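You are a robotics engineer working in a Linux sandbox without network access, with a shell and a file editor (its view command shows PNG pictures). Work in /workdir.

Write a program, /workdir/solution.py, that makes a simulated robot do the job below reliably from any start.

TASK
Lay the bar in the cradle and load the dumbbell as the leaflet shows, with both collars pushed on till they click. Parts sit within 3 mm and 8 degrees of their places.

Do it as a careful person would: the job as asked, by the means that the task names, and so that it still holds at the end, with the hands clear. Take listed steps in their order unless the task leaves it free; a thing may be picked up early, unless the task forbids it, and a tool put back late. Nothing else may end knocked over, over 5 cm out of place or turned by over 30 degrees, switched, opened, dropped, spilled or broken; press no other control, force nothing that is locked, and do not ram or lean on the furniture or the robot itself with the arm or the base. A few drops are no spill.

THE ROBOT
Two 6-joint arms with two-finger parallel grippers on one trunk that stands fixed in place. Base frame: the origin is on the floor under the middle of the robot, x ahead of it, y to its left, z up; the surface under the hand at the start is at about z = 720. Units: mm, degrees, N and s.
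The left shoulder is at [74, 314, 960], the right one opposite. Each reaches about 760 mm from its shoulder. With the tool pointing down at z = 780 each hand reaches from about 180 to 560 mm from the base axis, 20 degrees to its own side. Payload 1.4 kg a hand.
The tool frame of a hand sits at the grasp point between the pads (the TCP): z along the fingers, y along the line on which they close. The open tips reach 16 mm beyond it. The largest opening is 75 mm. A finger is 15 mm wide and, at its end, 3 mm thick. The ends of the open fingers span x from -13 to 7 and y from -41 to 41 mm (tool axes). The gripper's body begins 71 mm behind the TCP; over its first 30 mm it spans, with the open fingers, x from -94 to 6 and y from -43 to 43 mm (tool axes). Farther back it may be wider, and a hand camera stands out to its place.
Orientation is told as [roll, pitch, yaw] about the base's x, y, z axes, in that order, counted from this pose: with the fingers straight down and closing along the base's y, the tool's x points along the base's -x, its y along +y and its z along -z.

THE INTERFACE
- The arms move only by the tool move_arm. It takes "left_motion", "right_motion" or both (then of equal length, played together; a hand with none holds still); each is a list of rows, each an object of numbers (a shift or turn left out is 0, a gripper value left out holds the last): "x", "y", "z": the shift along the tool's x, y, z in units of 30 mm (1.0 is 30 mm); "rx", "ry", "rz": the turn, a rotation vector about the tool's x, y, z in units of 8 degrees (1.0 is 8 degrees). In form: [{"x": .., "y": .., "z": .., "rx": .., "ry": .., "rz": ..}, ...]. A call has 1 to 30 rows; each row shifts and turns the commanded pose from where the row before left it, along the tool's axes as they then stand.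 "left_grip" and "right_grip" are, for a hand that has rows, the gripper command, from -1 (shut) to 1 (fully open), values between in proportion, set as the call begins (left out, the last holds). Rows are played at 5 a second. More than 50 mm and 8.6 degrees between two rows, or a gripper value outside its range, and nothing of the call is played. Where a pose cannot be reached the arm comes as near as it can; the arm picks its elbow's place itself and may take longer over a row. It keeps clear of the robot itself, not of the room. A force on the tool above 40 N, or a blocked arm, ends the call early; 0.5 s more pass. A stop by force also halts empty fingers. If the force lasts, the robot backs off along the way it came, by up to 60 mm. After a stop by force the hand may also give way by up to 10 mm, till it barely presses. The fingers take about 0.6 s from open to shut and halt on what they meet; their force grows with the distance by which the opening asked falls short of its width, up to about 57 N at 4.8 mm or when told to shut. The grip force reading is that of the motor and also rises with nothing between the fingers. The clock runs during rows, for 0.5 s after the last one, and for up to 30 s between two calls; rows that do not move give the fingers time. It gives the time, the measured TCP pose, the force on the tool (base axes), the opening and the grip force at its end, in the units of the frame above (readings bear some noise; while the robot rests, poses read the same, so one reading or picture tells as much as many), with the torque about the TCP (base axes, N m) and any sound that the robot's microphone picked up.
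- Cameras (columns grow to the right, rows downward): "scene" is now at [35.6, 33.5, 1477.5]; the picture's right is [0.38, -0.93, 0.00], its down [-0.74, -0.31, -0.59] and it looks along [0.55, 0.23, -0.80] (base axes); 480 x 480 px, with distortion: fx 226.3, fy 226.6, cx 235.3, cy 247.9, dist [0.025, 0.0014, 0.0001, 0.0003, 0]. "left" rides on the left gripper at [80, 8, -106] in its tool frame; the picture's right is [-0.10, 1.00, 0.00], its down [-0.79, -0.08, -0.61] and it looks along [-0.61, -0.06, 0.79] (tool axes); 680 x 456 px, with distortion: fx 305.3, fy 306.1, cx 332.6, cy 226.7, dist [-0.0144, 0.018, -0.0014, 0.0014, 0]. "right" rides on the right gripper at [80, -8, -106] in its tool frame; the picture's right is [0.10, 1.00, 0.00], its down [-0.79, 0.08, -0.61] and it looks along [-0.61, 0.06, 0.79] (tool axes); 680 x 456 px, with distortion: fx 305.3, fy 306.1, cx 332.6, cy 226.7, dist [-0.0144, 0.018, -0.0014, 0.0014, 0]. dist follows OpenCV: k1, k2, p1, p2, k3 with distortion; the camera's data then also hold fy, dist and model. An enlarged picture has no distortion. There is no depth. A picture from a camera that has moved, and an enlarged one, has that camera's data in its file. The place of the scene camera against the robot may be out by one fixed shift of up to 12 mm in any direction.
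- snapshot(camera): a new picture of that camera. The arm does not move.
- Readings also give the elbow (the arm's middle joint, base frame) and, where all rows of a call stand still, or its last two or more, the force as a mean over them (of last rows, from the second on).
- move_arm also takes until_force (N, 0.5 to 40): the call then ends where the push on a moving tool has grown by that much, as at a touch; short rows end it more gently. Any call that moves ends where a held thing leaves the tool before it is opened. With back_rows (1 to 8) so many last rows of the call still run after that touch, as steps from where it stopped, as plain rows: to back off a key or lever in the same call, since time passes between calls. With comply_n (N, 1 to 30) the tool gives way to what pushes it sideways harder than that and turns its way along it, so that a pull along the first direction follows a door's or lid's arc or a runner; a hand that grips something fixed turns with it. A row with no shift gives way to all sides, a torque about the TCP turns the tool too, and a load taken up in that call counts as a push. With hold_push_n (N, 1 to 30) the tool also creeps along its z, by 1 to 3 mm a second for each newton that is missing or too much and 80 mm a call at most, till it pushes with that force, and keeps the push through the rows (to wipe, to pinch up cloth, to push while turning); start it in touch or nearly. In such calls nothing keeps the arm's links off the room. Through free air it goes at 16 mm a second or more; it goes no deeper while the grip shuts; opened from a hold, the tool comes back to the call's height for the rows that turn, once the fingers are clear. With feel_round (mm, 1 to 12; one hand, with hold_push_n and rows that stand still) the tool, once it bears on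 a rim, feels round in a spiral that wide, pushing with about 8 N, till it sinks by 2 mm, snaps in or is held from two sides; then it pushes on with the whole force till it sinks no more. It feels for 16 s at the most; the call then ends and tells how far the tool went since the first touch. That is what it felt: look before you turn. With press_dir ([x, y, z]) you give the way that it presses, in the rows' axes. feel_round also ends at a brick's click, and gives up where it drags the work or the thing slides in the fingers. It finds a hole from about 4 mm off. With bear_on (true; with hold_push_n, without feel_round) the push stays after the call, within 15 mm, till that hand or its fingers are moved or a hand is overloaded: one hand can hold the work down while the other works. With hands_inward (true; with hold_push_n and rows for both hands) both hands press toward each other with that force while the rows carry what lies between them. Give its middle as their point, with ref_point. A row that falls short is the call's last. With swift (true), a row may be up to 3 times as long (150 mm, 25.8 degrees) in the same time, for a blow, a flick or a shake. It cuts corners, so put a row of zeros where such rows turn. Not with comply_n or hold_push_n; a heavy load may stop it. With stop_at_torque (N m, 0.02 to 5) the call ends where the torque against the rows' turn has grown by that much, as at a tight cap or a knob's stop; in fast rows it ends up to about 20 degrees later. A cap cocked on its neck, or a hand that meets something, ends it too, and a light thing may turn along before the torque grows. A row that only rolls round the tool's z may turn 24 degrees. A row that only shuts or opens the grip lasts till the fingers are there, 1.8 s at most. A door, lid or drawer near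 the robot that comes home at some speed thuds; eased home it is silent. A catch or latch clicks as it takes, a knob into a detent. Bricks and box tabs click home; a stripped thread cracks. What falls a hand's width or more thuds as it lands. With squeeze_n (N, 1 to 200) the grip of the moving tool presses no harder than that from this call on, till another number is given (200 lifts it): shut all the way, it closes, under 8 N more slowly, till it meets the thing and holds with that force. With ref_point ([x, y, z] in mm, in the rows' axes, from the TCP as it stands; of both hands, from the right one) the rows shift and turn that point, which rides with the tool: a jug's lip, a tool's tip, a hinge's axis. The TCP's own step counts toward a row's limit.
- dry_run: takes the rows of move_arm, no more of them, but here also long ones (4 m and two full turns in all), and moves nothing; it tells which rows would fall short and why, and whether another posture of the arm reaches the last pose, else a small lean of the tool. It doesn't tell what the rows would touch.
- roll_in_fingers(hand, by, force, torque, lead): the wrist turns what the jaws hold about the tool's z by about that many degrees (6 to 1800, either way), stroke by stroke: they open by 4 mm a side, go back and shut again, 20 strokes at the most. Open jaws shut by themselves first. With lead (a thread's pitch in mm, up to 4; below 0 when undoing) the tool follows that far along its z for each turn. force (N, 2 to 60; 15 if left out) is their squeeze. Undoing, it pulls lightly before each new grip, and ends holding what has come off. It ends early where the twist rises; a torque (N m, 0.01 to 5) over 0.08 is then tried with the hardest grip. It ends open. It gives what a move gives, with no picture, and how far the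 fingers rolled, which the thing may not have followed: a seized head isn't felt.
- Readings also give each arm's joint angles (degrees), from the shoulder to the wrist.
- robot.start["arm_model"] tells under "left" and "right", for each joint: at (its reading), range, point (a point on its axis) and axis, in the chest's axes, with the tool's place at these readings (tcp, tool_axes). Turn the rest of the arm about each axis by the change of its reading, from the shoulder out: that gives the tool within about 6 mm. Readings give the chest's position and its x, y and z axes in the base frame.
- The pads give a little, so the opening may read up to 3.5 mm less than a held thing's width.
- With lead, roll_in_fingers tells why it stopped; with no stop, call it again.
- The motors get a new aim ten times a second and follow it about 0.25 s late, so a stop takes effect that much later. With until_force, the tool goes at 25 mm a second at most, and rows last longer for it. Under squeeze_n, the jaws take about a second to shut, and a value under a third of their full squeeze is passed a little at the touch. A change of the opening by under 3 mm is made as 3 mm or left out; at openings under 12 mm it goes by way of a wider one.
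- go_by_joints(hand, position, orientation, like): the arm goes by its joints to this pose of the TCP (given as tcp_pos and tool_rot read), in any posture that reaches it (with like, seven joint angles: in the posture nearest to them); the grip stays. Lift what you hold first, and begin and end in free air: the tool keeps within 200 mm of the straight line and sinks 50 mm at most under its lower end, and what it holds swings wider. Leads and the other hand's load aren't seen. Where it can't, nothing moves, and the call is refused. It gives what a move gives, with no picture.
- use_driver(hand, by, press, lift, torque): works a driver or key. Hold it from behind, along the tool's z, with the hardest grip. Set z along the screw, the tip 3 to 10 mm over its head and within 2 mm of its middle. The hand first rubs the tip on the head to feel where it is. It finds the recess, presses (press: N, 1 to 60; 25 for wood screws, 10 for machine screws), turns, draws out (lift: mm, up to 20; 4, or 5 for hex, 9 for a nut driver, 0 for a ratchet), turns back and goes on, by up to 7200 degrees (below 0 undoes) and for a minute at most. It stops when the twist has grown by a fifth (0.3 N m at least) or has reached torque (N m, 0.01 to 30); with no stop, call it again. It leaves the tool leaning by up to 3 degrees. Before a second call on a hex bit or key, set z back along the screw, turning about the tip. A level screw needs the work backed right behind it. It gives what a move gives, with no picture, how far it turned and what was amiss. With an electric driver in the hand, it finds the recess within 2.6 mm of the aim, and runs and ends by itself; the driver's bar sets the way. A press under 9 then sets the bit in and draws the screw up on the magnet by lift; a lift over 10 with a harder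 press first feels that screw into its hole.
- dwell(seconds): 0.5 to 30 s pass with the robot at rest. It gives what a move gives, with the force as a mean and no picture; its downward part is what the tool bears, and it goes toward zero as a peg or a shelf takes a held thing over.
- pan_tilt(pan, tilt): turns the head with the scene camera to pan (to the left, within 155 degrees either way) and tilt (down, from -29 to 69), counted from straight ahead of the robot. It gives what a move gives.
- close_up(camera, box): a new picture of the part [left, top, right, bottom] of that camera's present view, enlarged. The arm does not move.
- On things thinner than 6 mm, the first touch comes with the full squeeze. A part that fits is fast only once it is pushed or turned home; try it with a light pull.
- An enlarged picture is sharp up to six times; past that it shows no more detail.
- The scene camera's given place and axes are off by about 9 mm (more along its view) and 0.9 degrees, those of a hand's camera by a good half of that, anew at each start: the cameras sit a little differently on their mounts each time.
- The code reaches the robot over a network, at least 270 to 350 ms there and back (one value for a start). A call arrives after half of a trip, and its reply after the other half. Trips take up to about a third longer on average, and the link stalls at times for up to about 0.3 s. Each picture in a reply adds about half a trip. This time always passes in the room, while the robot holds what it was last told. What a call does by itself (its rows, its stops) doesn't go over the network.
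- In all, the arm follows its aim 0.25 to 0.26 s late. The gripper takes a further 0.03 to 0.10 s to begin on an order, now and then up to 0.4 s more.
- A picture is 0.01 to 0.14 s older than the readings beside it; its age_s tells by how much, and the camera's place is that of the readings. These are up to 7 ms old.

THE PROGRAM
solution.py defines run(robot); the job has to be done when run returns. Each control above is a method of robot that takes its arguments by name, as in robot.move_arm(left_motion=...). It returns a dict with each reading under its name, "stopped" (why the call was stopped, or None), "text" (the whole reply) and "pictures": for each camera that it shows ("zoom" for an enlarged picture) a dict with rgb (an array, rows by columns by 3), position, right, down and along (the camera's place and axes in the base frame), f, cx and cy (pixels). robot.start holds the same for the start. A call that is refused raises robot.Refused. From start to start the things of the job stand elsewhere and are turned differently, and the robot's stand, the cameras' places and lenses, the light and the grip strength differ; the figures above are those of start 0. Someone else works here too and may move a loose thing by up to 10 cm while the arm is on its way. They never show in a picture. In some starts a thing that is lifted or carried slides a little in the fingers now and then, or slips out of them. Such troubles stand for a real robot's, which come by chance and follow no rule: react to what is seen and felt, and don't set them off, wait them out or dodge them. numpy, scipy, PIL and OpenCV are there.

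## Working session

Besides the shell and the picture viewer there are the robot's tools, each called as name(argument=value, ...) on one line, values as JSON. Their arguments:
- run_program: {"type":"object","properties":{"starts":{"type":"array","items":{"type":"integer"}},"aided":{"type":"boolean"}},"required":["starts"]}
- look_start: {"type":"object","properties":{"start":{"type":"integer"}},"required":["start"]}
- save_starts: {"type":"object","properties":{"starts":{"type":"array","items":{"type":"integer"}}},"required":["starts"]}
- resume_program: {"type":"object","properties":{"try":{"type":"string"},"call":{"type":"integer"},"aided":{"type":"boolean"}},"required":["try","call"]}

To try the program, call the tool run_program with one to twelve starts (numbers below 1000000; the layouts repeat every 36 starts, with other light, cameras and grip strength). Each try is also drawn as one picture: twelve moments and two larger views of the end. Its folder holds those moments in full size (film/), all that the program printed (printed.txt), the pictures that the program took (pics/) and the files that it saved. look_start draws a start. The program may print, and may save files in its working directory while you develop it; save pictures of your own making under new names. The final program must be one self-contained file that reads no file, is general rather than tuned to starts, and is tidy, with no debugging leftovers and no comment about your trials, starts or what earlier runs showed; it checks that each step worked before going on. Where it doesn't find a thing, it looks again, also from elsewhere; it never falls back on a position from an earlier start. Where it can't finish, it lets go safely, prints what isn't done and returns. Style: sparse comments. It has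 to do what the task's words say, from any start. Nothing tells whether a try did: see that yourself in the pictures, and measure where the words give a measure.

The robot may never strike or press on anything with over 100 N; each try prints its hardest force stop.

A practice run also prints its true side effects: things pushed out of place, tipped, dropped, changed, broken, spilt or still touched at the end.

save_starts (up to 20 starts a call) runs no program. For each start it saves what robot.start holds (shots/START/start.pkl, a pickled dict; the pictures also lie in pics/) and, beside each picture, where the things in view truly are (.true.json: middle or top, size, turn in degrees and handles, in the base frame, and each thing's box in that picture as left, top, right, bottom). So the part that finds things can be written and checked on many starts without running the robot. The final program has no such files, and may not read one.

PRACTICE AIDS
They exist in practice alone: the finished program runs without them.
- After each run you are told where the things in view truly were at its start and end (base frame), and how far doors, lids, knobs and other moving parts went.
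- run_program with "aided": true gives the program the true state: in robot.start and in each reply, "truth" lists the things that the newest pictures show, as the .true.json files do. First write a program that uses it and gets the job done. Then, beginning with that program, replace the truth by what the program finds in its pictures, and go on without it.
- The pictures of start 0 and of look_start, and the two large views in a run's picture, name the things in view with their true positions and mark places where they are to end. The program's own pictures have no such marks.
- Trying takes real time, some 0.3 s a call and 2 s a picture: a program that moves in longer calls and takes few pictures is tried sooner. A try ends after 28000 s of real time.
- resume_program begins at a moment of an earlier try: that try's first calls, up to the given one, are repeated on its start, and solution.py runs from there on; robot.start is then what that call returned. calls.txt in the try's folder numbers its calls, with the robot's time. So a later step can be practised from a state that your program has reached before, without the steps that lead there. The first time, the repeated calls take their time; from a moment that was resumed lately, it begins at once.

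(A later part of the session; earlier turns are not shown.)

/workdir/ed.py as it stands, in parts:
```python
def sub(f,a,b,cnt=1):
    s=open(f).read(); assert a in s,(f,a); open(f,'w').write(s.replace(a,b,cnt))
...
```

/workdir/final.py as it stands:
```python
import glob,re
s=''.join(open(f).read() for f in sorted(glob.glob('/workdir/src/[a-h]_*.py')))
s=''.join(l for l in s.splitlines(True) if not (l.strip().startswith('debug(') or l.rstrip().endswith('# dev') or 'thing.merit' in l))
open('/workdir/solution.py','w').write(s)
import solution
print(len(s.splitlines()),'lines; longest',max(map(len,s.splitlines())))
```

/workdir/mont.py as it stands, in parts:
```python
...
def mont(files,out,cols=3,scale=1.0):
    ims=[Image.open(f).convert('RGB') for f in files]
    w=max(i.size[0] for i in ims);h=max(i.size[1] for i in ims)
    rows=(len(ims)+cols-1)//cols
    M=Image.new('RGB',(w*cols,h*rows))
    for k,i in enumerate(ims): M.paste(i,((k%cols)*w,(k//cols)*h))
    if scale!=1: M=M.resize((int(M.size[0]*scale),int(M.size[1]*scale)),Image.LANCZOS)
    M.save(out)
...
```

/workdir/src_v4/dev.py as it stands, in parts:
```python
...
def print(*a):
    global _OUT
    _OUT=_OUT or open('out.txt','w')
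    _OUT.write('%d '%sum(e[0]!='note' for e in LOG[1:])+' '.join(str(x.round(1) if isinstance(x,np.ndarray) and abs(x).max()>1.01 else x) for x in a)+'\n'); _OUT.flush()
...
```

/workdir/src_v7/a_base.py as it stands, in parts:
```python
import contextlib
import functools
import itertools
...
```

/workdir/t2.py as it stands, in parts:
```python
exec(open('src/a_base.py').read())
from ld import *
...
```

run_program(starts=[300,301,302,303,304,305,306,307,308,309,310,311])

```text
start 300: the program ran to its end; ended at 622 s after 241 calls; force stops 0; side effects: none; picture: runs/049_start300/film.png
truly, at the start (base frame, mm): dumbbell bar middle [452.0, 125.0, 746.0], turned -7.0 degrees; blue weight plate middle [429.0, 382.0, 778.0], turned -36.0 degrees; yellow weight plate middle [506.0, -25.0, 767.0], turned 149.0 degrees; blue weight plate middle [394.0, 333.0, 778.0], turned -36.0 degrees; yellow weight plate middle [475.0, -77.0, 767.0], turned 149.0 degrees; red collar middle [466.0, 429.0, 752.0], turned -36.0 degrees; red collar middle [439.0, -125.0, 752.0], turned -31.0 degrees; bar rest middle [387.0, 138.0, 737.0], turned -89.0 degrees; plate rest middle [472.0, -75.0, 732.0], turned -121.0 degrees; orange wound rope middle [502.0, -300.0, 736.0], turned -92.0 degrees; plate rest middle [433.0, 379.0, 735.0], turned -126.0 degrees; white rope tray middle [425.0, -445.0, 745.0], turned -90.0 degrees
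truly, at the end (base frame, mm): dumbbell bar middle [569.0, 140.0, 788.0], turned -90.0 degrees; blue weight plate middle [569.0, 213.0, 787.0], turned 0.0 degrees; yellow weight plate middle [569.0, 226.0, 787.0], turned 180.0 degrees; blue weight plate middle [569.0, 67.0, 787.0], turned 0.0 degrees; yellow weight plate middle [569.0, 55.0, 787.0], turned 0.0 degrees; red collar middle [569.0, 243.0, 788.0], turned 0.0 degrees; red collar middle [569.0, 37.0, 788.0], turned 0.0 degrees; blue wound rope middle [385.0, -656.0, 736.0], turned -2.0 degrees; white rope tray middle [425.0, -445.0, 745.0], turned -90.0 degrees; plate rest middle [433.0, 380.0, 735.0], turned -126.0 degrees; green wound rope middle [383.0, -847.0, 736.0], turned 177.0 degrees

start 301: the program ran to its end; ended at 577 s after 241 calls; force stops 0; side effects: none; picture: runs/049_start301/film.png
truly, at the start (base frame, mm): dumbbell bar middle [471.0, 226.0, 741.0], turned -87.0 degrees; blue weight plate middle [524.0, 428.0, 778.0], turned 7.0 degrees; yellow weight plate middle [522.0, 41.0, 767.0], turned 165.0 degrees; blue weight plate middle [531.0, 368.0, 778.0], turned 7.0 degrees; yellow weight plate middle [506.0, -17.0, 767.0], turned 165.0 degrees; red collar middle [519.0, 488.0, 752.0], turned 7.0 degrees; red collar middle [485.0, -73.0, 752.0], turned -15.0 degrees; bar rest middle [399.0, 190.0, 737.0], turned -90.0 degrees; plate rest middle [503.0, -16.0, 732.0], turned -105.0 degrees; orange wound rope middle [502.0, -250.0, 736.0], turned -92.0 degrees; plate rest middle [528.0, 428.0, 735.0], turned -83.0 degrees; white rope tray middle [425.0, -395.0, 745.0], turned -90.0 degrees
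truly, at the end (base frame, mm): dumbbell bar middle [569.0, 190.0, 788.0], turned -90.0 degrees; blue weight plate middle [569.0, 263.0, 787.0], turned 0.0 degrees; yellow weight plate middle [569.0, 275.0, 787.0], turned 0.0 degrees; blue weight plate middle [569.0, 117.0, 787.0], turned 0.0 degrees; yellow weight plate middle [569.0, 104.0, 787.0], turned 0.0 degrees; red collar middle [569.0, 293.0, 788.0], turned 0.0 degrees; red collar middle [569.0, 87.0, 788.0], turned 0.0 degrees; blue wound rope middle [385.0, -606.0, 736.0], turned -2.0 degrees; white rope tray middle [425.0, -395.0, 745.0], turned -90.0 degrees; green wound rope middle [383.0, -797.0, 736.0], turned 177.0 degrees

start 302: the program ran to its end; ended at 683 s after 266 calls; force stops 0; side effects: none; picture: runs/049_start302/film.png
truly, at the start (base frame, mm): dumbbell bar middle [382.0, 12.0, 741.0], turned 71.0 degrees; blue weight plate middle [409.0, 227.0, 778.0], turned 16.0 degrees; yellow weight plate middle [412.0, -154.0, 767.0], turned 177.0 degrees; blue weight plate middle [425.0, 169.0, 778.0], turned 16.0 degrees; yellow weight plate middle [409.0, -214.0, 767.0], turned 177.0 degrees; red collar middle [394.0, 285.0, 752.0], turned 16.0 degrees; red collar middle [401.0, -274.0, 752.0], turned -3.0 degrees; bar rest middle [300.0, 40.0, 737.0], turned -90.0 degrees; plate rest middle [406.0, -214.0, 732.0], turned -93.0 degrees; orange wound rope middle [401.0, -400.0, 736.0], turned -92.0 degrees; plate rest middle [413.0, 228.0, 735.0], turned -74.0 degrees; white rope tray middle [324.0, -545.0, 745.0], turned -90.0 degrees; white rope tray middle [520.0, -545.0, 745.0], turned -90.0 degrees
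truly, at the end (base frame, mm): dumbbell bar middle [469.0, 41.0, 788.0], turned 90.0 degrees; blue weight plate middle [469.0, 114.0, 787.0], turned 0.0 degrees; yellow weight plate middle [469.0, 126.0, 787.0], turned -180.0 degrees; blue weight plate middle [470.0, -32.0, 787.0], turned 0.0 degrees; yellow weight plate middle [469.0, -45.0, 787.0], turned 0.0 degrees; red collar middle [469.0, 143.0, 788.0], turned 0.0 degrees; red collar middle [469.0, -62.0, 788.0], turned 0.0 degrees; white rope tray middle [324.0, -545.0, 745.0], turned -90.0 degrees; blue wound rope middle [285.0, -756.0, 736.0], turned -2.0 degrees; orange wound rope middle [401.0, -400.0, 736.0], turned -92.0 degrees; white rope tray middle [520.0, -545.0, 745.0], turned -90.0 degrees

start 303: the program ran to its end; ended at 565 s after 230 calls; force stops 0; side effects: none; picture: runs/049_start303/film.png
truly, at the start (base frame, mm): dumbbell bar middle [522.0, 325.0, 741.0], turned -172.0 degrees; blue weight plate middle [473.0, 477.0, 778.0], turned 0.0 degrees; yellow weight plate middle [459.0, -11.0, 767.0], turned 146.0 degrees; blue weight plate middle [472.0, 417.0, 778.0], turned 0.0 degrees; yellow weight plate middle [425.0, -60.0, 767.0], turned 146.0 degrees; red collar middle [475.0, 537.0, 752.0], turned 0.0 degrees; red collar middle [387.0, -107.0, 752.0], turned -34.0 degrees; plate rest middle [422.0, -58.0, 732.0], turned -124.0 degrees; plate rest middle [477.0, 477.0, 735.0], turned -90.0 degrees; orange wound rope middle [501.0, -250.0, 736.0], turned -92.0 degrees; bar rest middle [400.0, 190.0, 737.0], turned -90.0 degrees; white rope tray middle [424.0, -395.0, 745.0], turned -90.0 degrees
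truly, at the end (base frame, mm): dumbbell bar middle [569.0, 190.0, 788.0], turned 90.0 degrees; blue weight plate middle [569.0, 263.0, 787.0], turned 0.0 degrees; yellow weight plate middle [569.0, 275.0, 787.0], turned 0.0 degrees; blue weight plate middle [569.0, 117.0, 787.0], turned 0.0 degrees; yellow weight plate middle [569.0, 104.0, 787.0], turned 0.0 degrees; red collar middle [569.0, 293.0, 788.0], turned 0.0 degrees; red collar middle [569.0, 87.0, 788.0], turned 0.0 degrees; blue wound rope middle [385.0, -606.0, 736.0], turned -2.0 degrees; white rope tray middle [424.0, -395.0, 745.0], turned -90.0 degrees; plate rest middle [476.0, 477.0, 735.0], turned -90.0 degrees; green wound rope middle [382.0, -797.0, 736.0], turned 177.0 degrees

start 304: the program ran to its end; ended at 638 s after 254 calls; force stops 0; side effects: none; picture: runs/049_start304/film.png
truly, at the start (base frame, mm): dumbbell bar middle [363.0, 115.0, 741.0], turned -97.0 degrees; blue weight plate middle [387.0, 376.0, 778.0], turned 1.0 degrees; yellow weight plate middle [424.0, -75.0, 767.0], turned 169.0 degrees; blue weight plate middle [387.0, 316.0, 778.0], turned 1.0 degrees; yellow weight plate middle [413.0, -134.0, 767.0], turned 169.0 degrees; red collar middle [388.0, 436.0, 752.0], turned 1.0 degrees; red collar middle [396.0, -192.0, 752.0], turned -11.0 degrees; bar rest middle [299.0, 90.0, 737.0], turned -90.0 degrees; plate rest middle [410.0, -134.0, 732.0], turned -101.0 degrees; plate rest middle [391.0, 376.0, 735.0], turned -90.0 degrees; orange wound rope middle [402.0, -350.0, 736.0], turned -92.0 degrees; leaflet middle [659.0, 106.0, 853.0], turned -105.0 degrees
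truly, at the end (base frame, mm): dumbbell bar middle [469.0, 90.0, 788.0], turned -90.0 degrees; blue weight plate middle [469.0, 164.0, 787.0], turned 0.0 degrees; yellow weight plate middle [469.0, 176.0, 787.0], turned -180.0 degrees; blue weight plate middle [469.0, 17.0, 787.0], turned 0.0 degrees; yellow weight plate middle [469.0, 5.0, 787.0], turned -180.0 degrees; red collar middle [469.0, 193.0, 788.0], turned 0.0 degrees; red collar middle [469.0, -12.0, 788.0], turned 0.0 degrees; white rope tray middle [325.0, -495.0, 745.0], turned -90.0 degrees; blue wound rope middle [285.0, -706.0, 736.0], turned -2.0 degrees; plate rest middle [391.0, 376.0, 735.0], turned -89.0 degrees; orange wound rope middle [402.0, -350.0, 736.0], turned -92.0 degrees; white rope tray middle [520.0, -495.0, 745.0], turned -90.0 degrees; green wound rope middle [283.0, -897.0, 736.0], turned 177.0 degrees

start 305: the program ran to its end; ended at 560 s after 223 calls; force stops 0; side effects: none; picture: runs/049_start305/film.png
truly, at the start (base frame, mm): dumbbell bar middle [316.0, 206.0, 741.0], turned -36.0 degrees; blue weight plate middle [334.0, 406.0, 778.0], turned -11.0 degrees; yellow weight plate middle [446.0, -94.0, 767.0], turned 144.0 degrees; blue weight plate middle [323.0, 347.0, 778.0], turned -11.0 degrees; yellow weight plate middle [411.0, -143.0, 767.0], turned 144.0 degrees; red collar middle [348.0, 464.0, 752.0], turned -11.0 degrees; red collar middle [371.0, -189.0, 752.0], turned -36.0 degrees; bar rest middle [283.0, 140.0, 737.0], turned -91.0 degrees; plate rest middle [408.0, -141.0, 732.0], turned -126.0 degrees; orange wound rope middle [401.0, -300.0, 736.0], turned -92.0 degrees; white rope tray middle [324.0, -445.0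, 745.0], turned -90.0 degrees; plate rest middle [339.0, 405.0, 735.0], turned -101.0 degrees; white rope tray middle [520.0, -445.0, 745.0], turned -90.0 degrees
truly, at the end (base frame, mm): dumbbell bar middle [469.0, 139.0, 788.0], turned -90.0 degrees; blue weight plate middle [469.0, 212.0, 787.0], turned 0.0 degrees; yellow weight plate middle [469.0, 225.0, 787.0], turned -180.0 degrees; blue weight plate middle [469.0, 66.0, 787.0], turned 0.0 degrees; yellow weight plate middle [469.0, 54.0, 787.0], turned -180.0 degrees; red collar middle [469.0, 242.0, 788.0], turned 0.0 degrees; red collar middle [469.0, 37.0, 788.0], turned 0.0 degrees; blue wound rope middle [285.0, -656.0, 736.0], turned -2.0 degrees; white rope tray middle [324.0, -445.0, 745.0], turned -90.0 degrees; plate rest middle [337.0, 405.0, 735.0], turned -101.0 degrees; green wound rope middle [282.0, -847.0, 736.0], turned 177.0 degrees; orange wound rope middle [401.0, -300.0, 736.0], turned -92.0 degrees

start 306: the program ran to its end; ended at 665 s after 254 calls; force stops 0; side effects: none; picture: runs/049_start306/film.png
truly, at the start (base frame, mm): dumbbell bar middle [405.0, -33.0, 741.0], turned -32.0 degrees; blue weight plate middle [449.0, 276.0, 778.0], turned 21.0 degrees; yellow weight plate middle [330.0, -156.0, 767.0], turned 172.0 degrees; blue weight plate middle [470.0, 220.0, 778.0], turned 21.0 degrees; yellow weight plate middle [322.0, -215.0, 767.0], turned 172.0 degrees; red collar middle [429.0, 333.0, 752.0], turned 21.0 degrees; red collar middle [308.0, -274.0, 752.0], turned -8.0 degrees; orange wound rope middle [401.0, -400.0, 736.0], turned -92.0 degrees; plate rest middle [319.0, -214.0, 732.0], turned -98.0 degrees; plate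 rest middle [453.0, 277.0, 735.0], turned -69.0 degrees; white rope tray middle [324.0, -545.0, 745.0], turned -90.0 degrees; white rope tray middle [520.0, -545.0, 745.0], turned -90.0 degrees; bar rest middle [300.0, 40.0, 737.0], turned -90.0 degrees; leaflet middle [768.0, -410.0, 853.0], turned -90.0 degrees
truly, at the end (base frame, mm): dumbbell bar middle [469.0, 40.0, 788.0], turned -90.0 degrees; blue weight plate middle [469.0, 113.0, 787.0], turned 0.0 degrees; yellow weight plate middle [469.0, 125.0, 787.0], turned -180.0 degrees; blue weight plate middle [469.0, -33.0, 787.0], turned 0.0 degrees; yellow weight plate middle [469.0, -46.0, 787.0], turned 0.0 degrees; red collar middle [469.0, 143.0, 788.0], turned 0.0 degrees; red collar middle [469.0, -63.0, 788.0], turned 0.0 degrees; white rope tray middle [324.0, -545.0, 745.0], turned -90.0 degrees; blue wound rope middle [285.0, -756.0, 736.0], turned -2.0 degrees; orange wound rope middle [401.0, -400.0, 736.0], turned -92.0 degrees; white rope tray middle [520.0, -545.0, 745.0], turned -90.0 degrees

start 307: the program ran to its end; ended at 611 s after 241 calls; force stops 0; side effects: none; picture: runs/049_start307/film.png
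truly, at the start (base frame, mm): dumbbell bar middle [338.0, 64.0, 741.0], turned 45.0 degrees; blue weight plate middle [332.0, 338.0, 778.0], turned -25.0 degrees; yellow weight plate middle [355.0, -79.0, 767.0], turned -160.0 degrees; blue weight plate middle [306.0, 284.0, 778.0], turned -25.0 degrees; yellow weight plate middle [375.0, -136.0, 767.0], turned -160.0 degrees; red collar middle [359.0, 392.0, 752.0], turned -25.0 degrees; red collar middle [390.0, -194.0, 752.0], turned 20.0 degrees; plate rest middle [372.0, -137.0, 732.0], turned -70.0 degrees; orange wound rope middle [401.0, -300.0, 736.0], turned -92.0 degrees; plate rest middle [335.0, 337.0, 735.0], turned -115.0 degrees; white rope tray middle [324.0, -445.0, 745.0], turned -90.0 degrees; white rope tray middle [520.0, -445.0, 745.0], turned -90.0 degrees; bar rest middle [300.0, 140.0, 737.0], turned -90.0 degrees
truly, at the end (base frame, mm): dumbbell bar middle [469.0, 140.0, 788.0], turned 90.0 degrees; blue weight plate middle [469.0, 213.0, 787.0], turned 0.0 degrees; yellow weight plate middle [469.0, 226.0, 787.0], turned 0.0 degrees; blue weight plate middle [470.0, 67.0, 787.0], turned 0.0 degrees; yellow weight plate middle [470.0, 55.0, 787.0], turned 0.0 degrees; red collar middle [469.0, 243.0, 788.0], turned 0.0 degrees; red collar middle [470.0, 37.0, 788.0], turned 0.0 degrees; blue wound rope middle [285.0, -656.0, 736.0], turned -2.0 degrees; white rope tray middle [324.0, -445.0, 745.0], turned -90.0 degrees; plate rest middle [336.0, 338.0, 735.0], turned -115.0 degrees; green wound rope middle [282.0, -847.0, 736.0], turned 177.0 degrees; orange wound rope middle [401.0, -300.0, 736.0], turned -92.0 degrees

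start 308: the program ran to its end; ended at 660 s after 258 calls; force stops 0; side effects: none; picture: runs/049_start308/film.png
truly, at the start (base frame, mm): dumbbell bar middle [415.0, 231.0, 741.0], turned -97.0 degrees; blue weight plate middle [302.0, 457.0, 778.0], turned 10.0 degrees; yellow weight plate middle [349.0, 2.0, 767.0], turned -144.0 degrees; blue weight plate middle [312.0, 398.0, 778.0], turned 10.0 degrees; yellow weight plate middle [384.0, -47.0, 767.0], turned -144.0 degrees; red collar middle [294.0, 517.0, 752.0], turned 10.0 degrees; red collar middle [415.0, -99.0, 752.0], turned 36.0 degrees; plate rest middle [306.0, 458.0, 735.0], turned -80.0 degrees; plate rest middle [382.0, -49.0, 732.0], turned -54.0 degrees; orange wound rope middle [401.0, -250.0, 736.0], turned -92.0 degrees; bar rest middle [300.0, 190.0, 737.0], turned -90.0 degrees; white rope tray middle [324.0, -395.0, 745.0], turned -90.0 degrees; white rope tray middle [520.0, -395.0, 745.0], turned -90.0 degrees
truly, at the end (base frame, mm): dumbbell bar middle [469.0, 190.0, 788.0], turned -90.0 degrees; blue weight plate middle [469.0, 264.0, 787.0], turned 0.0 degrees; yellow weight plate middle [469.0, 276.0, 787.0], turned 0.0 degrees; blue weight plate middle [469.0, 117.0, 787.0], turned 0.0 degrees; yellow weight plate middle [470.0, 105.0, 787.0], turned 0.0 degrees; red collar middle [469.0, 293.0, 788.0], turned 0.0 degrees; red collar middle [469.0, 88.0, 788.0], turned 0.0 degrees; blue wound rope middle [285.0, -606.0, 736.0], turned -2.0 degrees; plate rest middle [305.0, 459.0, 735.0], turned -80.0 degrees; white rope tray middle [324.0, -395.0, 745.0], turned -90.0 degrees; green wound rope middle [282.0, -797.0, 736.0], turned 177.0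 degrees

start 309: the program ran to its end; ended at 633 s after 242 calls; force stops 0; side effects: none; picture: runs/049_start309/film.png
truly, at the start (base frame, mm): dumbbell bar middle [445.0, -33.0, 741.0], turned -175.0 degrees; blue weight plate middle [504.0, 304.0, 778.0], turned -10.0 degrees; yellow weight plate middle [534.0, -114.0, 767.0], turned -169.0 degrees; blue weight plate middle [494.0, 244.0, 778.0], turned -10.0 degrees; yellow weight plate middle [546.0, -173.0, 767.0], turned -169.0 degrees; red collar middle [516.0, 362.0, 752.0], turned -10.0 degrees; red collar middle [552.0, -233.0, 752.0], turned 11.0 degrees; plate rest middle [542.0, -174.0, 732.0], turned -79.0 degrees; orange wound rope middle [501.0, -350.0, 736.0], turned -92.0 degrees; plate rest middle [508.0, 303.0, 735.0], turned -100.0 degrees; bar rest middle [400.0, 90.0, 737.0], turned -90.0 degrees; white rope tray middle [424.0, -495.0, 745.0], turned -90.0 degrees
truly, at the end (base frame, mm): dumbbell bar middle [569.0, 90.0, 788.0], turned 90.0 degrees; blue weight plate middle [569.0, 163.0, 787.0], turned 0.0 degrees; yellow weight plate middle [569.0, 175.0, 787.0], turned -180.0 degrees; blue weight plate middle [570.0, 17.0, 787.0], turned 0.0 degrees; yellow weight plate middle [570.0, 4.0, 787.0], turned 0.0 degrees; red collar middle [569.0, 193.0, 788.0], turned 0.0 degrees; red collar middle [570.0, -13.0, 788.0], turned 0.0 degrees; blue wound rope middle [385.0, -706.0, 736.0], turned -2.0 degrees; white rope tray middle [424.0, -495.0, 745.0], turned -90.0 degrees

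start 310: the program ran to its end; ended at 598 s after 237 calls; force stops 0; side effects: none; picture: runs/049_start310/film.png
truly, at the start (base frame, mm): dumbbell bar middle [444.0, 228.0, 741.0], turned 62.0 degrees; blue weight plate middle [381.0, 434.0, 778.0], turned -4.0 degrees; yellow weight plate middle [345.0, 7.0, 767.0], turned -152.0 degrees; blue weight plate middle [377.0, 374.0, 778.0], turned -4.0 degrees; yellow weight plate middle [374.0, -46.0, 767.0], turned -152.0 degrees; red collar middle [387.0, 494.0, 752.0], turned -4.0 degrees; red collar middle [397.0, -101.0, 752.0], turned 28.0 degrees; plate rest middle [385.0, 434.0, 735.0], turned -94.0 degrees; plate rest middle [371.0, -47.0, 732.0], turned -62.0 degrees; orange wound rope middle [451.0, -250.0, 736.0], turned -92.0 degrees; bar rest middle [350.0, 190.0, 737.0], turned -90.0 degrees
truly, at the end (base frame, mm): dumbbell bar middle [519.0, 189.0, 788.0], turned 90.0 degrees; blue weight plate middle [519.0, 262.0, 787.0], turned 0.0 degrees; yellow weight plate middle [519.0, 275.0, 787.0], turned 0.0 degrees; blue weight plate middle [519.0, 116.0, 787.0], turned 0.0 degrees; yellow weight plate middle [519.0, 104.0, 787.0], turned 0.0 degrees; red collar middle [519.0, 292.0, 788.0], turned 0.0 degrees; red collar middle [519.0, 87.0, 788.0], turned 0.0 degrees; blue wound rope middle [335.0, -606.0, 736.0], turned -2.0 degrees; plate rest middle [384.0, 434.0, 735.0], turned -94.0 degrees; white rope tray middle [374.0, -395.0, 745.0], turned -90.0 degrees; green wound rope middle [332.0, -797.0, 736.0], turned 177.0 degrees

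start 311: the program ran to its end; ended at 620 s after 241 calls; force stops 0; side effects: none; picture: runs/049_start311/film.png
truly, at the start (base frame, mm): dumbbell bar middle [365.0, 126.0, 745.0], turned 37.0 degrees; blue weight plate middle [491.0, 339.0, 778.0], turned -36.0 degrees; yellow weight plate middle [485.0, -134.0, 767.0], turned -173.0 degrees; blue weight plate middle [456.0, 291.0, 778.0], turned -36.0 degrees; yellow weight plate middle [492.0, -194.0, 767.0], turned -173.0 degrees; red collar middle [528.0, 387.0, 752.0], turned -36.0 degrees; red collar middle [494.0, -254.0, 752.0], turned 7.0 degrees; orange wound rope middle [451.0, -350.0, 736.0], turned -92.0 degrees; plate rest middle [489.0, -194.0, 732.0], turned -83.0 degrees; plate rest middle [494.0, 337.0, 735.0], turned -126.0 degrees; white rope tray middle [374.0, -495.0, 745.0], turned -90.0 degrees; bar rest middle [338.0, 107.0, 737.0], turned -86.0 degrees; white rope tray middle [570.0, -495.0, 745.0], turned -90.0 degrees
truly, at the end (base frame, mm): dumbbell bar middle [519.0, 89.0, 788.0], turned -90.0 degrees; blue weight plate middle [519.0, 162.0, 787.0], turned 0.0 degrees; yellow weight plate middle [519.0, 175.0, 787.0], turned -180.0 degrees; blue weight plate middle [519.0, 16.0, 787.0], turned 0.0 degrees; yellow weight plate middle [519.0, 4.0, 787.0], turned 0.0 degrees; red collar middle [519.0, 192.0, 788.0], turned 0.0 degrees; red collar middle [519.0, -13.0, 788.0], turned 0.0 degrees; white rope tray middle [374.0, -495.0, 745.0], turned -90.0 degrees; blue wound rope middle [335.0, -706.0, 736.0], turned -2.0 degrees; orange wound rope middle [451.0, -350.0, 736.0], turned -92.0 degrees
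```

```bash
cd /workdir; for s in 300 301 302 303 304 305 306 307 308 309 310 311; do d=runs/049_start$s; echo "$s printed: [$(cat $d/printed.txt | head -5)] snaps $(grep -ci 'snap\b\|click' $d/calls.txt) thuds $(grep -ci 'thud' $d/calls.txt)"; done; head -30 runs/049_start302/calls.txt; cut -d' ' -f1-20 runs/049_start3*/calls.txt | sed 's/[0-9.]\+/N/g' | sort | uniq -c | sort -rn | head -30
```

```text
300 printed: [] snaps 0 thuds 0
301 printed: [] snaps 0 thuds 0
302 printed: [] snaps 0 thuds 0
303 printed: [] snaps 0 thuds 0
304 printed: [] snaps 0 thuds 0
305 printed: [] snaps 0 thuds 0
306 printed: [] snaps 0 thuds 0
307 printed: [] snaps 0 thuds 0
308 printed: [] snaps 0 thuds 0
309 printed: [] snaps 0 thuds 0
310 printed: [] snaps 0 thuds 0
311 printed: [] snaps 0 thuds 0
1 1.1 s go_by_joints
2 7.4 s move_arm
3 8.4 s go_by_joints
4 13.1 s move_arm
5 14.5 s pan_tilt
6 14.9 s snapshot
7 15.4 s close_up
8 39.5 s move_arm
9 39.8 s snapshot
10 43.9 s move_arm
11 44.2 s snapshot
12 51.8 s move_arm
13 52.1 s snapshot
14 55.4 s move_arm
15 55.8 s snapshot
16 58.9 s move_arm
17 61.6 s move_arm
18 61.9 s snapshot
19 65.9 s move_arm
20 69.2 s move_arm
21 71.0 s move_arm
22 74.1 s move_arm
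23 74.5 s snapshot
24 81.5 s move_arm
25 81.9 s snapshot
26 85.9 s move_arm
27 89.3 s move_arm
28 92.8 s move_arm
29 93.2 s snapshot
30 97.2 s move_arm
   1936 N N s move_arm
    918 N N s snapshot
     26 N N s go_by_joints
     24 N N s pan_tilt
     24 N N s close_up
```

View /workdir/runs/049_start302/film.png

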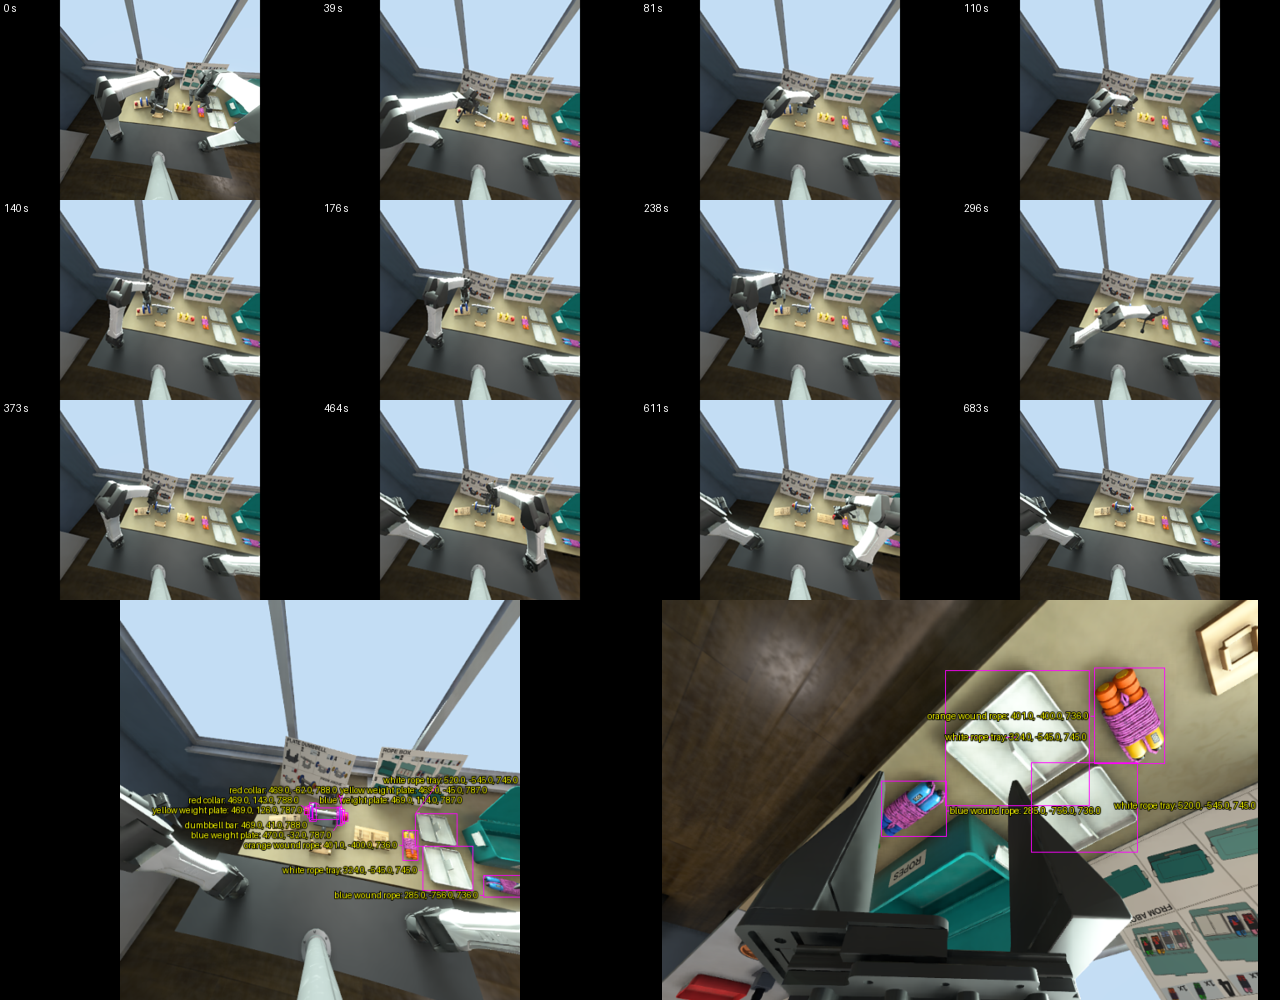

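```bash
cd /workdir && for s in 300 301 302 303 304 305 306 307 308 309 310 311; do echo "$s: $(grep go_by runs/049_start$s/calls.txt | cut -d' ' -f1 | tr '\n' ' ')"; done; ls runs/049_start302 runs/049_start302/pics | head -30; cat mont.py
```

```text
300: 1 3 
301: 1 3 
302: 1 3 
303: 1 3 
304: 1 3 85 
305: 1 3 
306: 1 3 
307: 1 3 
308: 1 3 144 
309: 1 3 
310: 1 3 
311: 1 3 
runs/049_start302:
calls.txt
film
film.png
pics
printed.txt
solution.py

runs/049_start302/pics:
000_left.json
000_left.png
000_right.json
000_right.png
000_scene.json
000_scene.png
008_scene.json
008_scene.png
009_zoom.json
009_zoom.png
012_left.json
012_left.png
014_left.json
014_left.png
017_left.json
017_left.png
019_left.json
019_left.png
023_left.json
023_left.png
030_left.json
import sys
from PIL import Image
def mont(files,out,cols=3,scale=1.0):
    ims=[Image.open(f).convert('RGB') for f in files]
    w=max(i.size[0] for i in ims);h=max(i.size[1] for i in ims)
    rows=(len(ims)+cols-1)//cols
    M=Image.new('RGB',(w*cols,h*rows))
    for k,i in enumerate(ims): M.paste(i,((k%cols)*w,(k//cols)*h))
    if scale!=1: M=M.resize((int(M.size[0]*scale),int(M.size[1]*scale)),Image.LANCZOS)
    M.save(out)
if __name__=='__main__':
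    mont(sys.argv[4:],sys.argv[1],int(sys.argv[2]),float(sys.argv[3]))
```

```bash
cd /workdir && sed -n 70,95p runs/049_start304/calls.txt | tr '\n' ';'; echo; sed -n 130,152p runs/049_start308/calls.txt | tr '\n' ';'; echo; cat > near.py <<'E'
import sys,glob
from mont import mont
def near(run,call,before=3,after=3):
    calls=[l.split() for l in open(f'runs/{run}/calls.txt')]
    shots=[int(c[0]) for c in calls if c[3] in('snapshot','close_up')]
    pics=[p for p in sorted(glob.glob(f'runs/{run}/pics/*.png')) if '/000_' not in p]
    assert len(pics)==len(shots),(len(pics),len(shots))
    k=sum(s<call for s in shots)
    return pics[k-before:k+after]
if __name__=='__main__':
    fs=[]
    for a in sys.argv[1:]:
        r,c=a.split(':'); fs+=near(r,int(c))
    print(fs); mont(fs,'tmp/near.png',3,0.62)
E
python3 near.py 049_start304:85 049_start308:144
```

```text
70 196.1 s move_arm;71 196.4 s snapshot;72 202.3 s move_arm;73 202.6 s snapshot;74 205.1 s move_arm;75 205.4 s snapshot;76 208.3 s move_arm;77 211.2 s move_arm;78 211.5 s snapshot;79 213.8 s move_arm;80 216.5 s move_arm;81 218.2 s move_arm;82 219.8 s move_arm;83 221.6 s move_arm;84 224.9 s move_arm;85 225.9 s go_by_joints;86 227.8 s move_arm;87 228.1 s snapshot;88 232.8 s move_arm;89 233.1 s snapshot;90 235.6 s move_arm;91 235.9 s snapshot;92 238.9 s move_arm;93 241.7 s move_arm;94 242.0 s snapshot;95 244.3 s move_arm;
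130 335.1 s snapshot;131 341.1 s move_arm;132 341.5 s snapshot;133 343.8 s move_arm;134 344.1 s snapshot;135 346.9 s move_arm;136 349.7 s move_arm;137 350.0 s snapshot;138 352.2 s move_arm;139 355.5 s move_arm;140 357.1 s move_arm;141 358.7 s move_arm;142 360.6 s move_arm;143 363.9 s move_arm;144 364.9 s go_by_joints;145 371.2 s move_arm;146 371.5 s snapshot;147 379.8 s move_arm;148 380.1 s snapshot;149 382.5 s move_arm;150 382.8 s snapshot;151 385.7 s move_arm;152 388.6 s move_arm;
['runs/049_start304/pics/093_left.png', 'runs/049_start304/pics/095_left.png', 'runs/049_start304/pics/099_left.png', 'runs/049_start304/pics/109_left.png', 'runs/049_start304/pics/112_left.png', 'runs/049_start304/pics/114_left.png', 'runs/049_start308/pics/160_left.png', 'runs/049_start308/pics/162_left.png', 'runs/049_start308/pics/166_left.png', 'runs/049_start308/pics/176_left.png', 'runs/049_start308/pics/178_left.png', 'runs/049_start308/pics/180_left.png']
```

View /workdir/tmp/near.png

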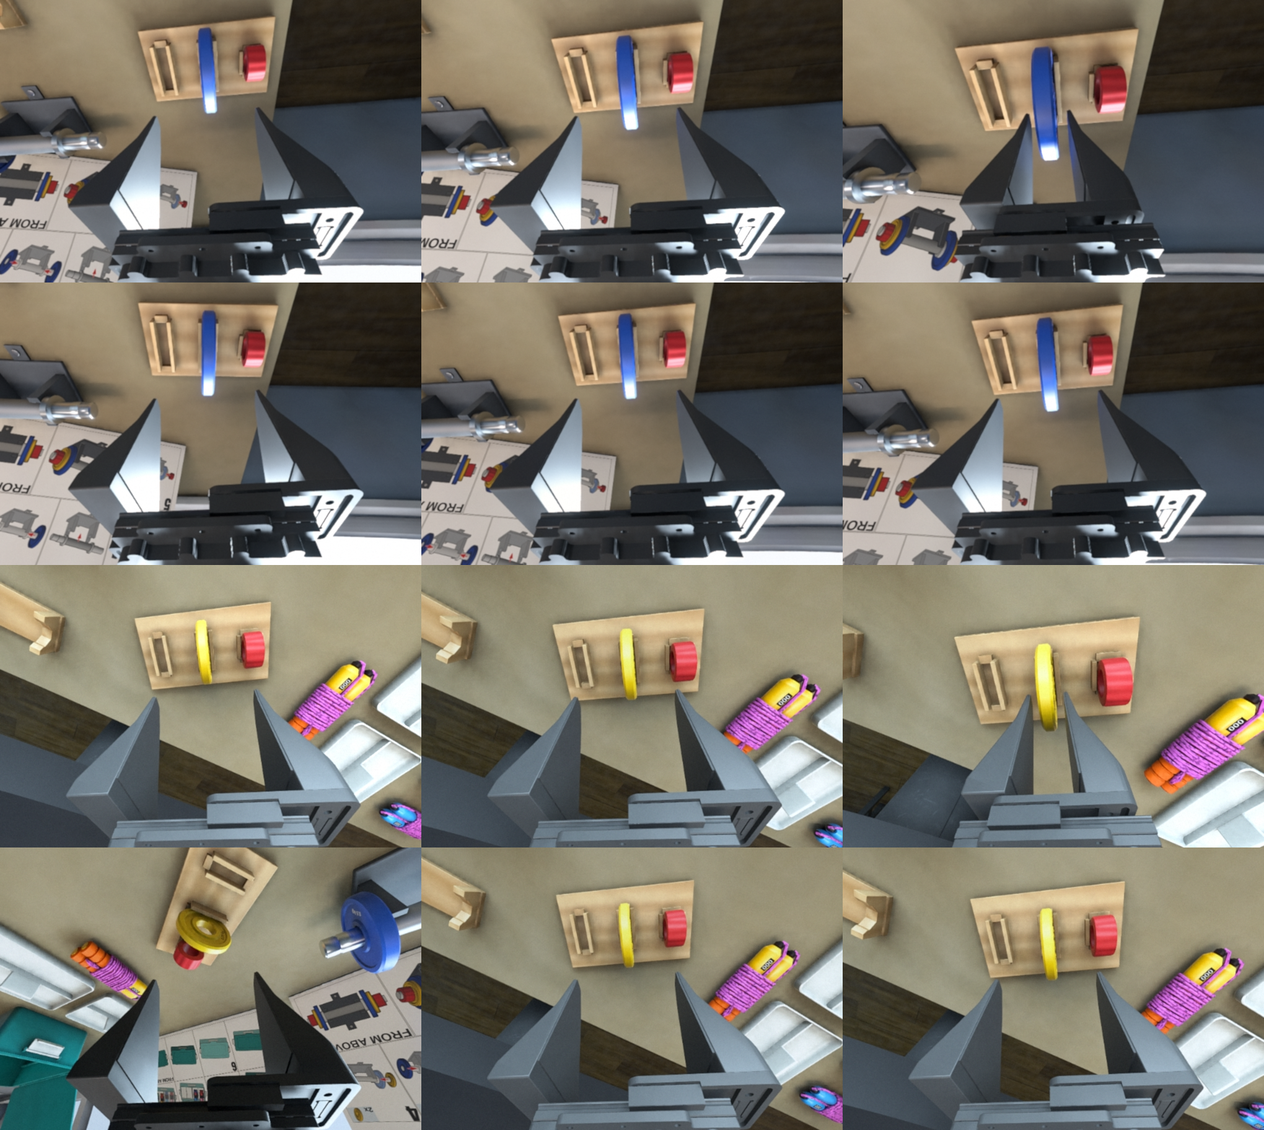

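```bash
cd /workdir && python3 - <<'E'
from ed import *
sub('src/a_base.py','import contextlib\n','''"""Lays the bar in the cradle and loads each sleeve with a blue plate, a yellow plate and a collar.

Things are found by fitting their outlines to the pictures; the same fits calibrate the arms and the cameras.
"""
import contextlib
''')
E
python3 final.py && head -16 solution.py && md5sum solution.py
```

```text
1835 lines; longest 119
"""Lays the bar in the cradle and loads each sleeve with a blue plate, a yellow plate and a collar.

Things are found by fitting their outlines to the pictures; the same fits calibrate the arms and the cameras.
"""
import contextlib
import functools
import itertools
import types

import cv2
import numpy as np
from scipy.spatial import ConvexHull
from scipy.spatial.transform import Rotation

EX, EY, EZ = np.eye(3)
DOWN = np.diag([-1.0, 1.0, -1.0])
dd912fb10239ce991caa25d9eb9fca6d  solution.py
```

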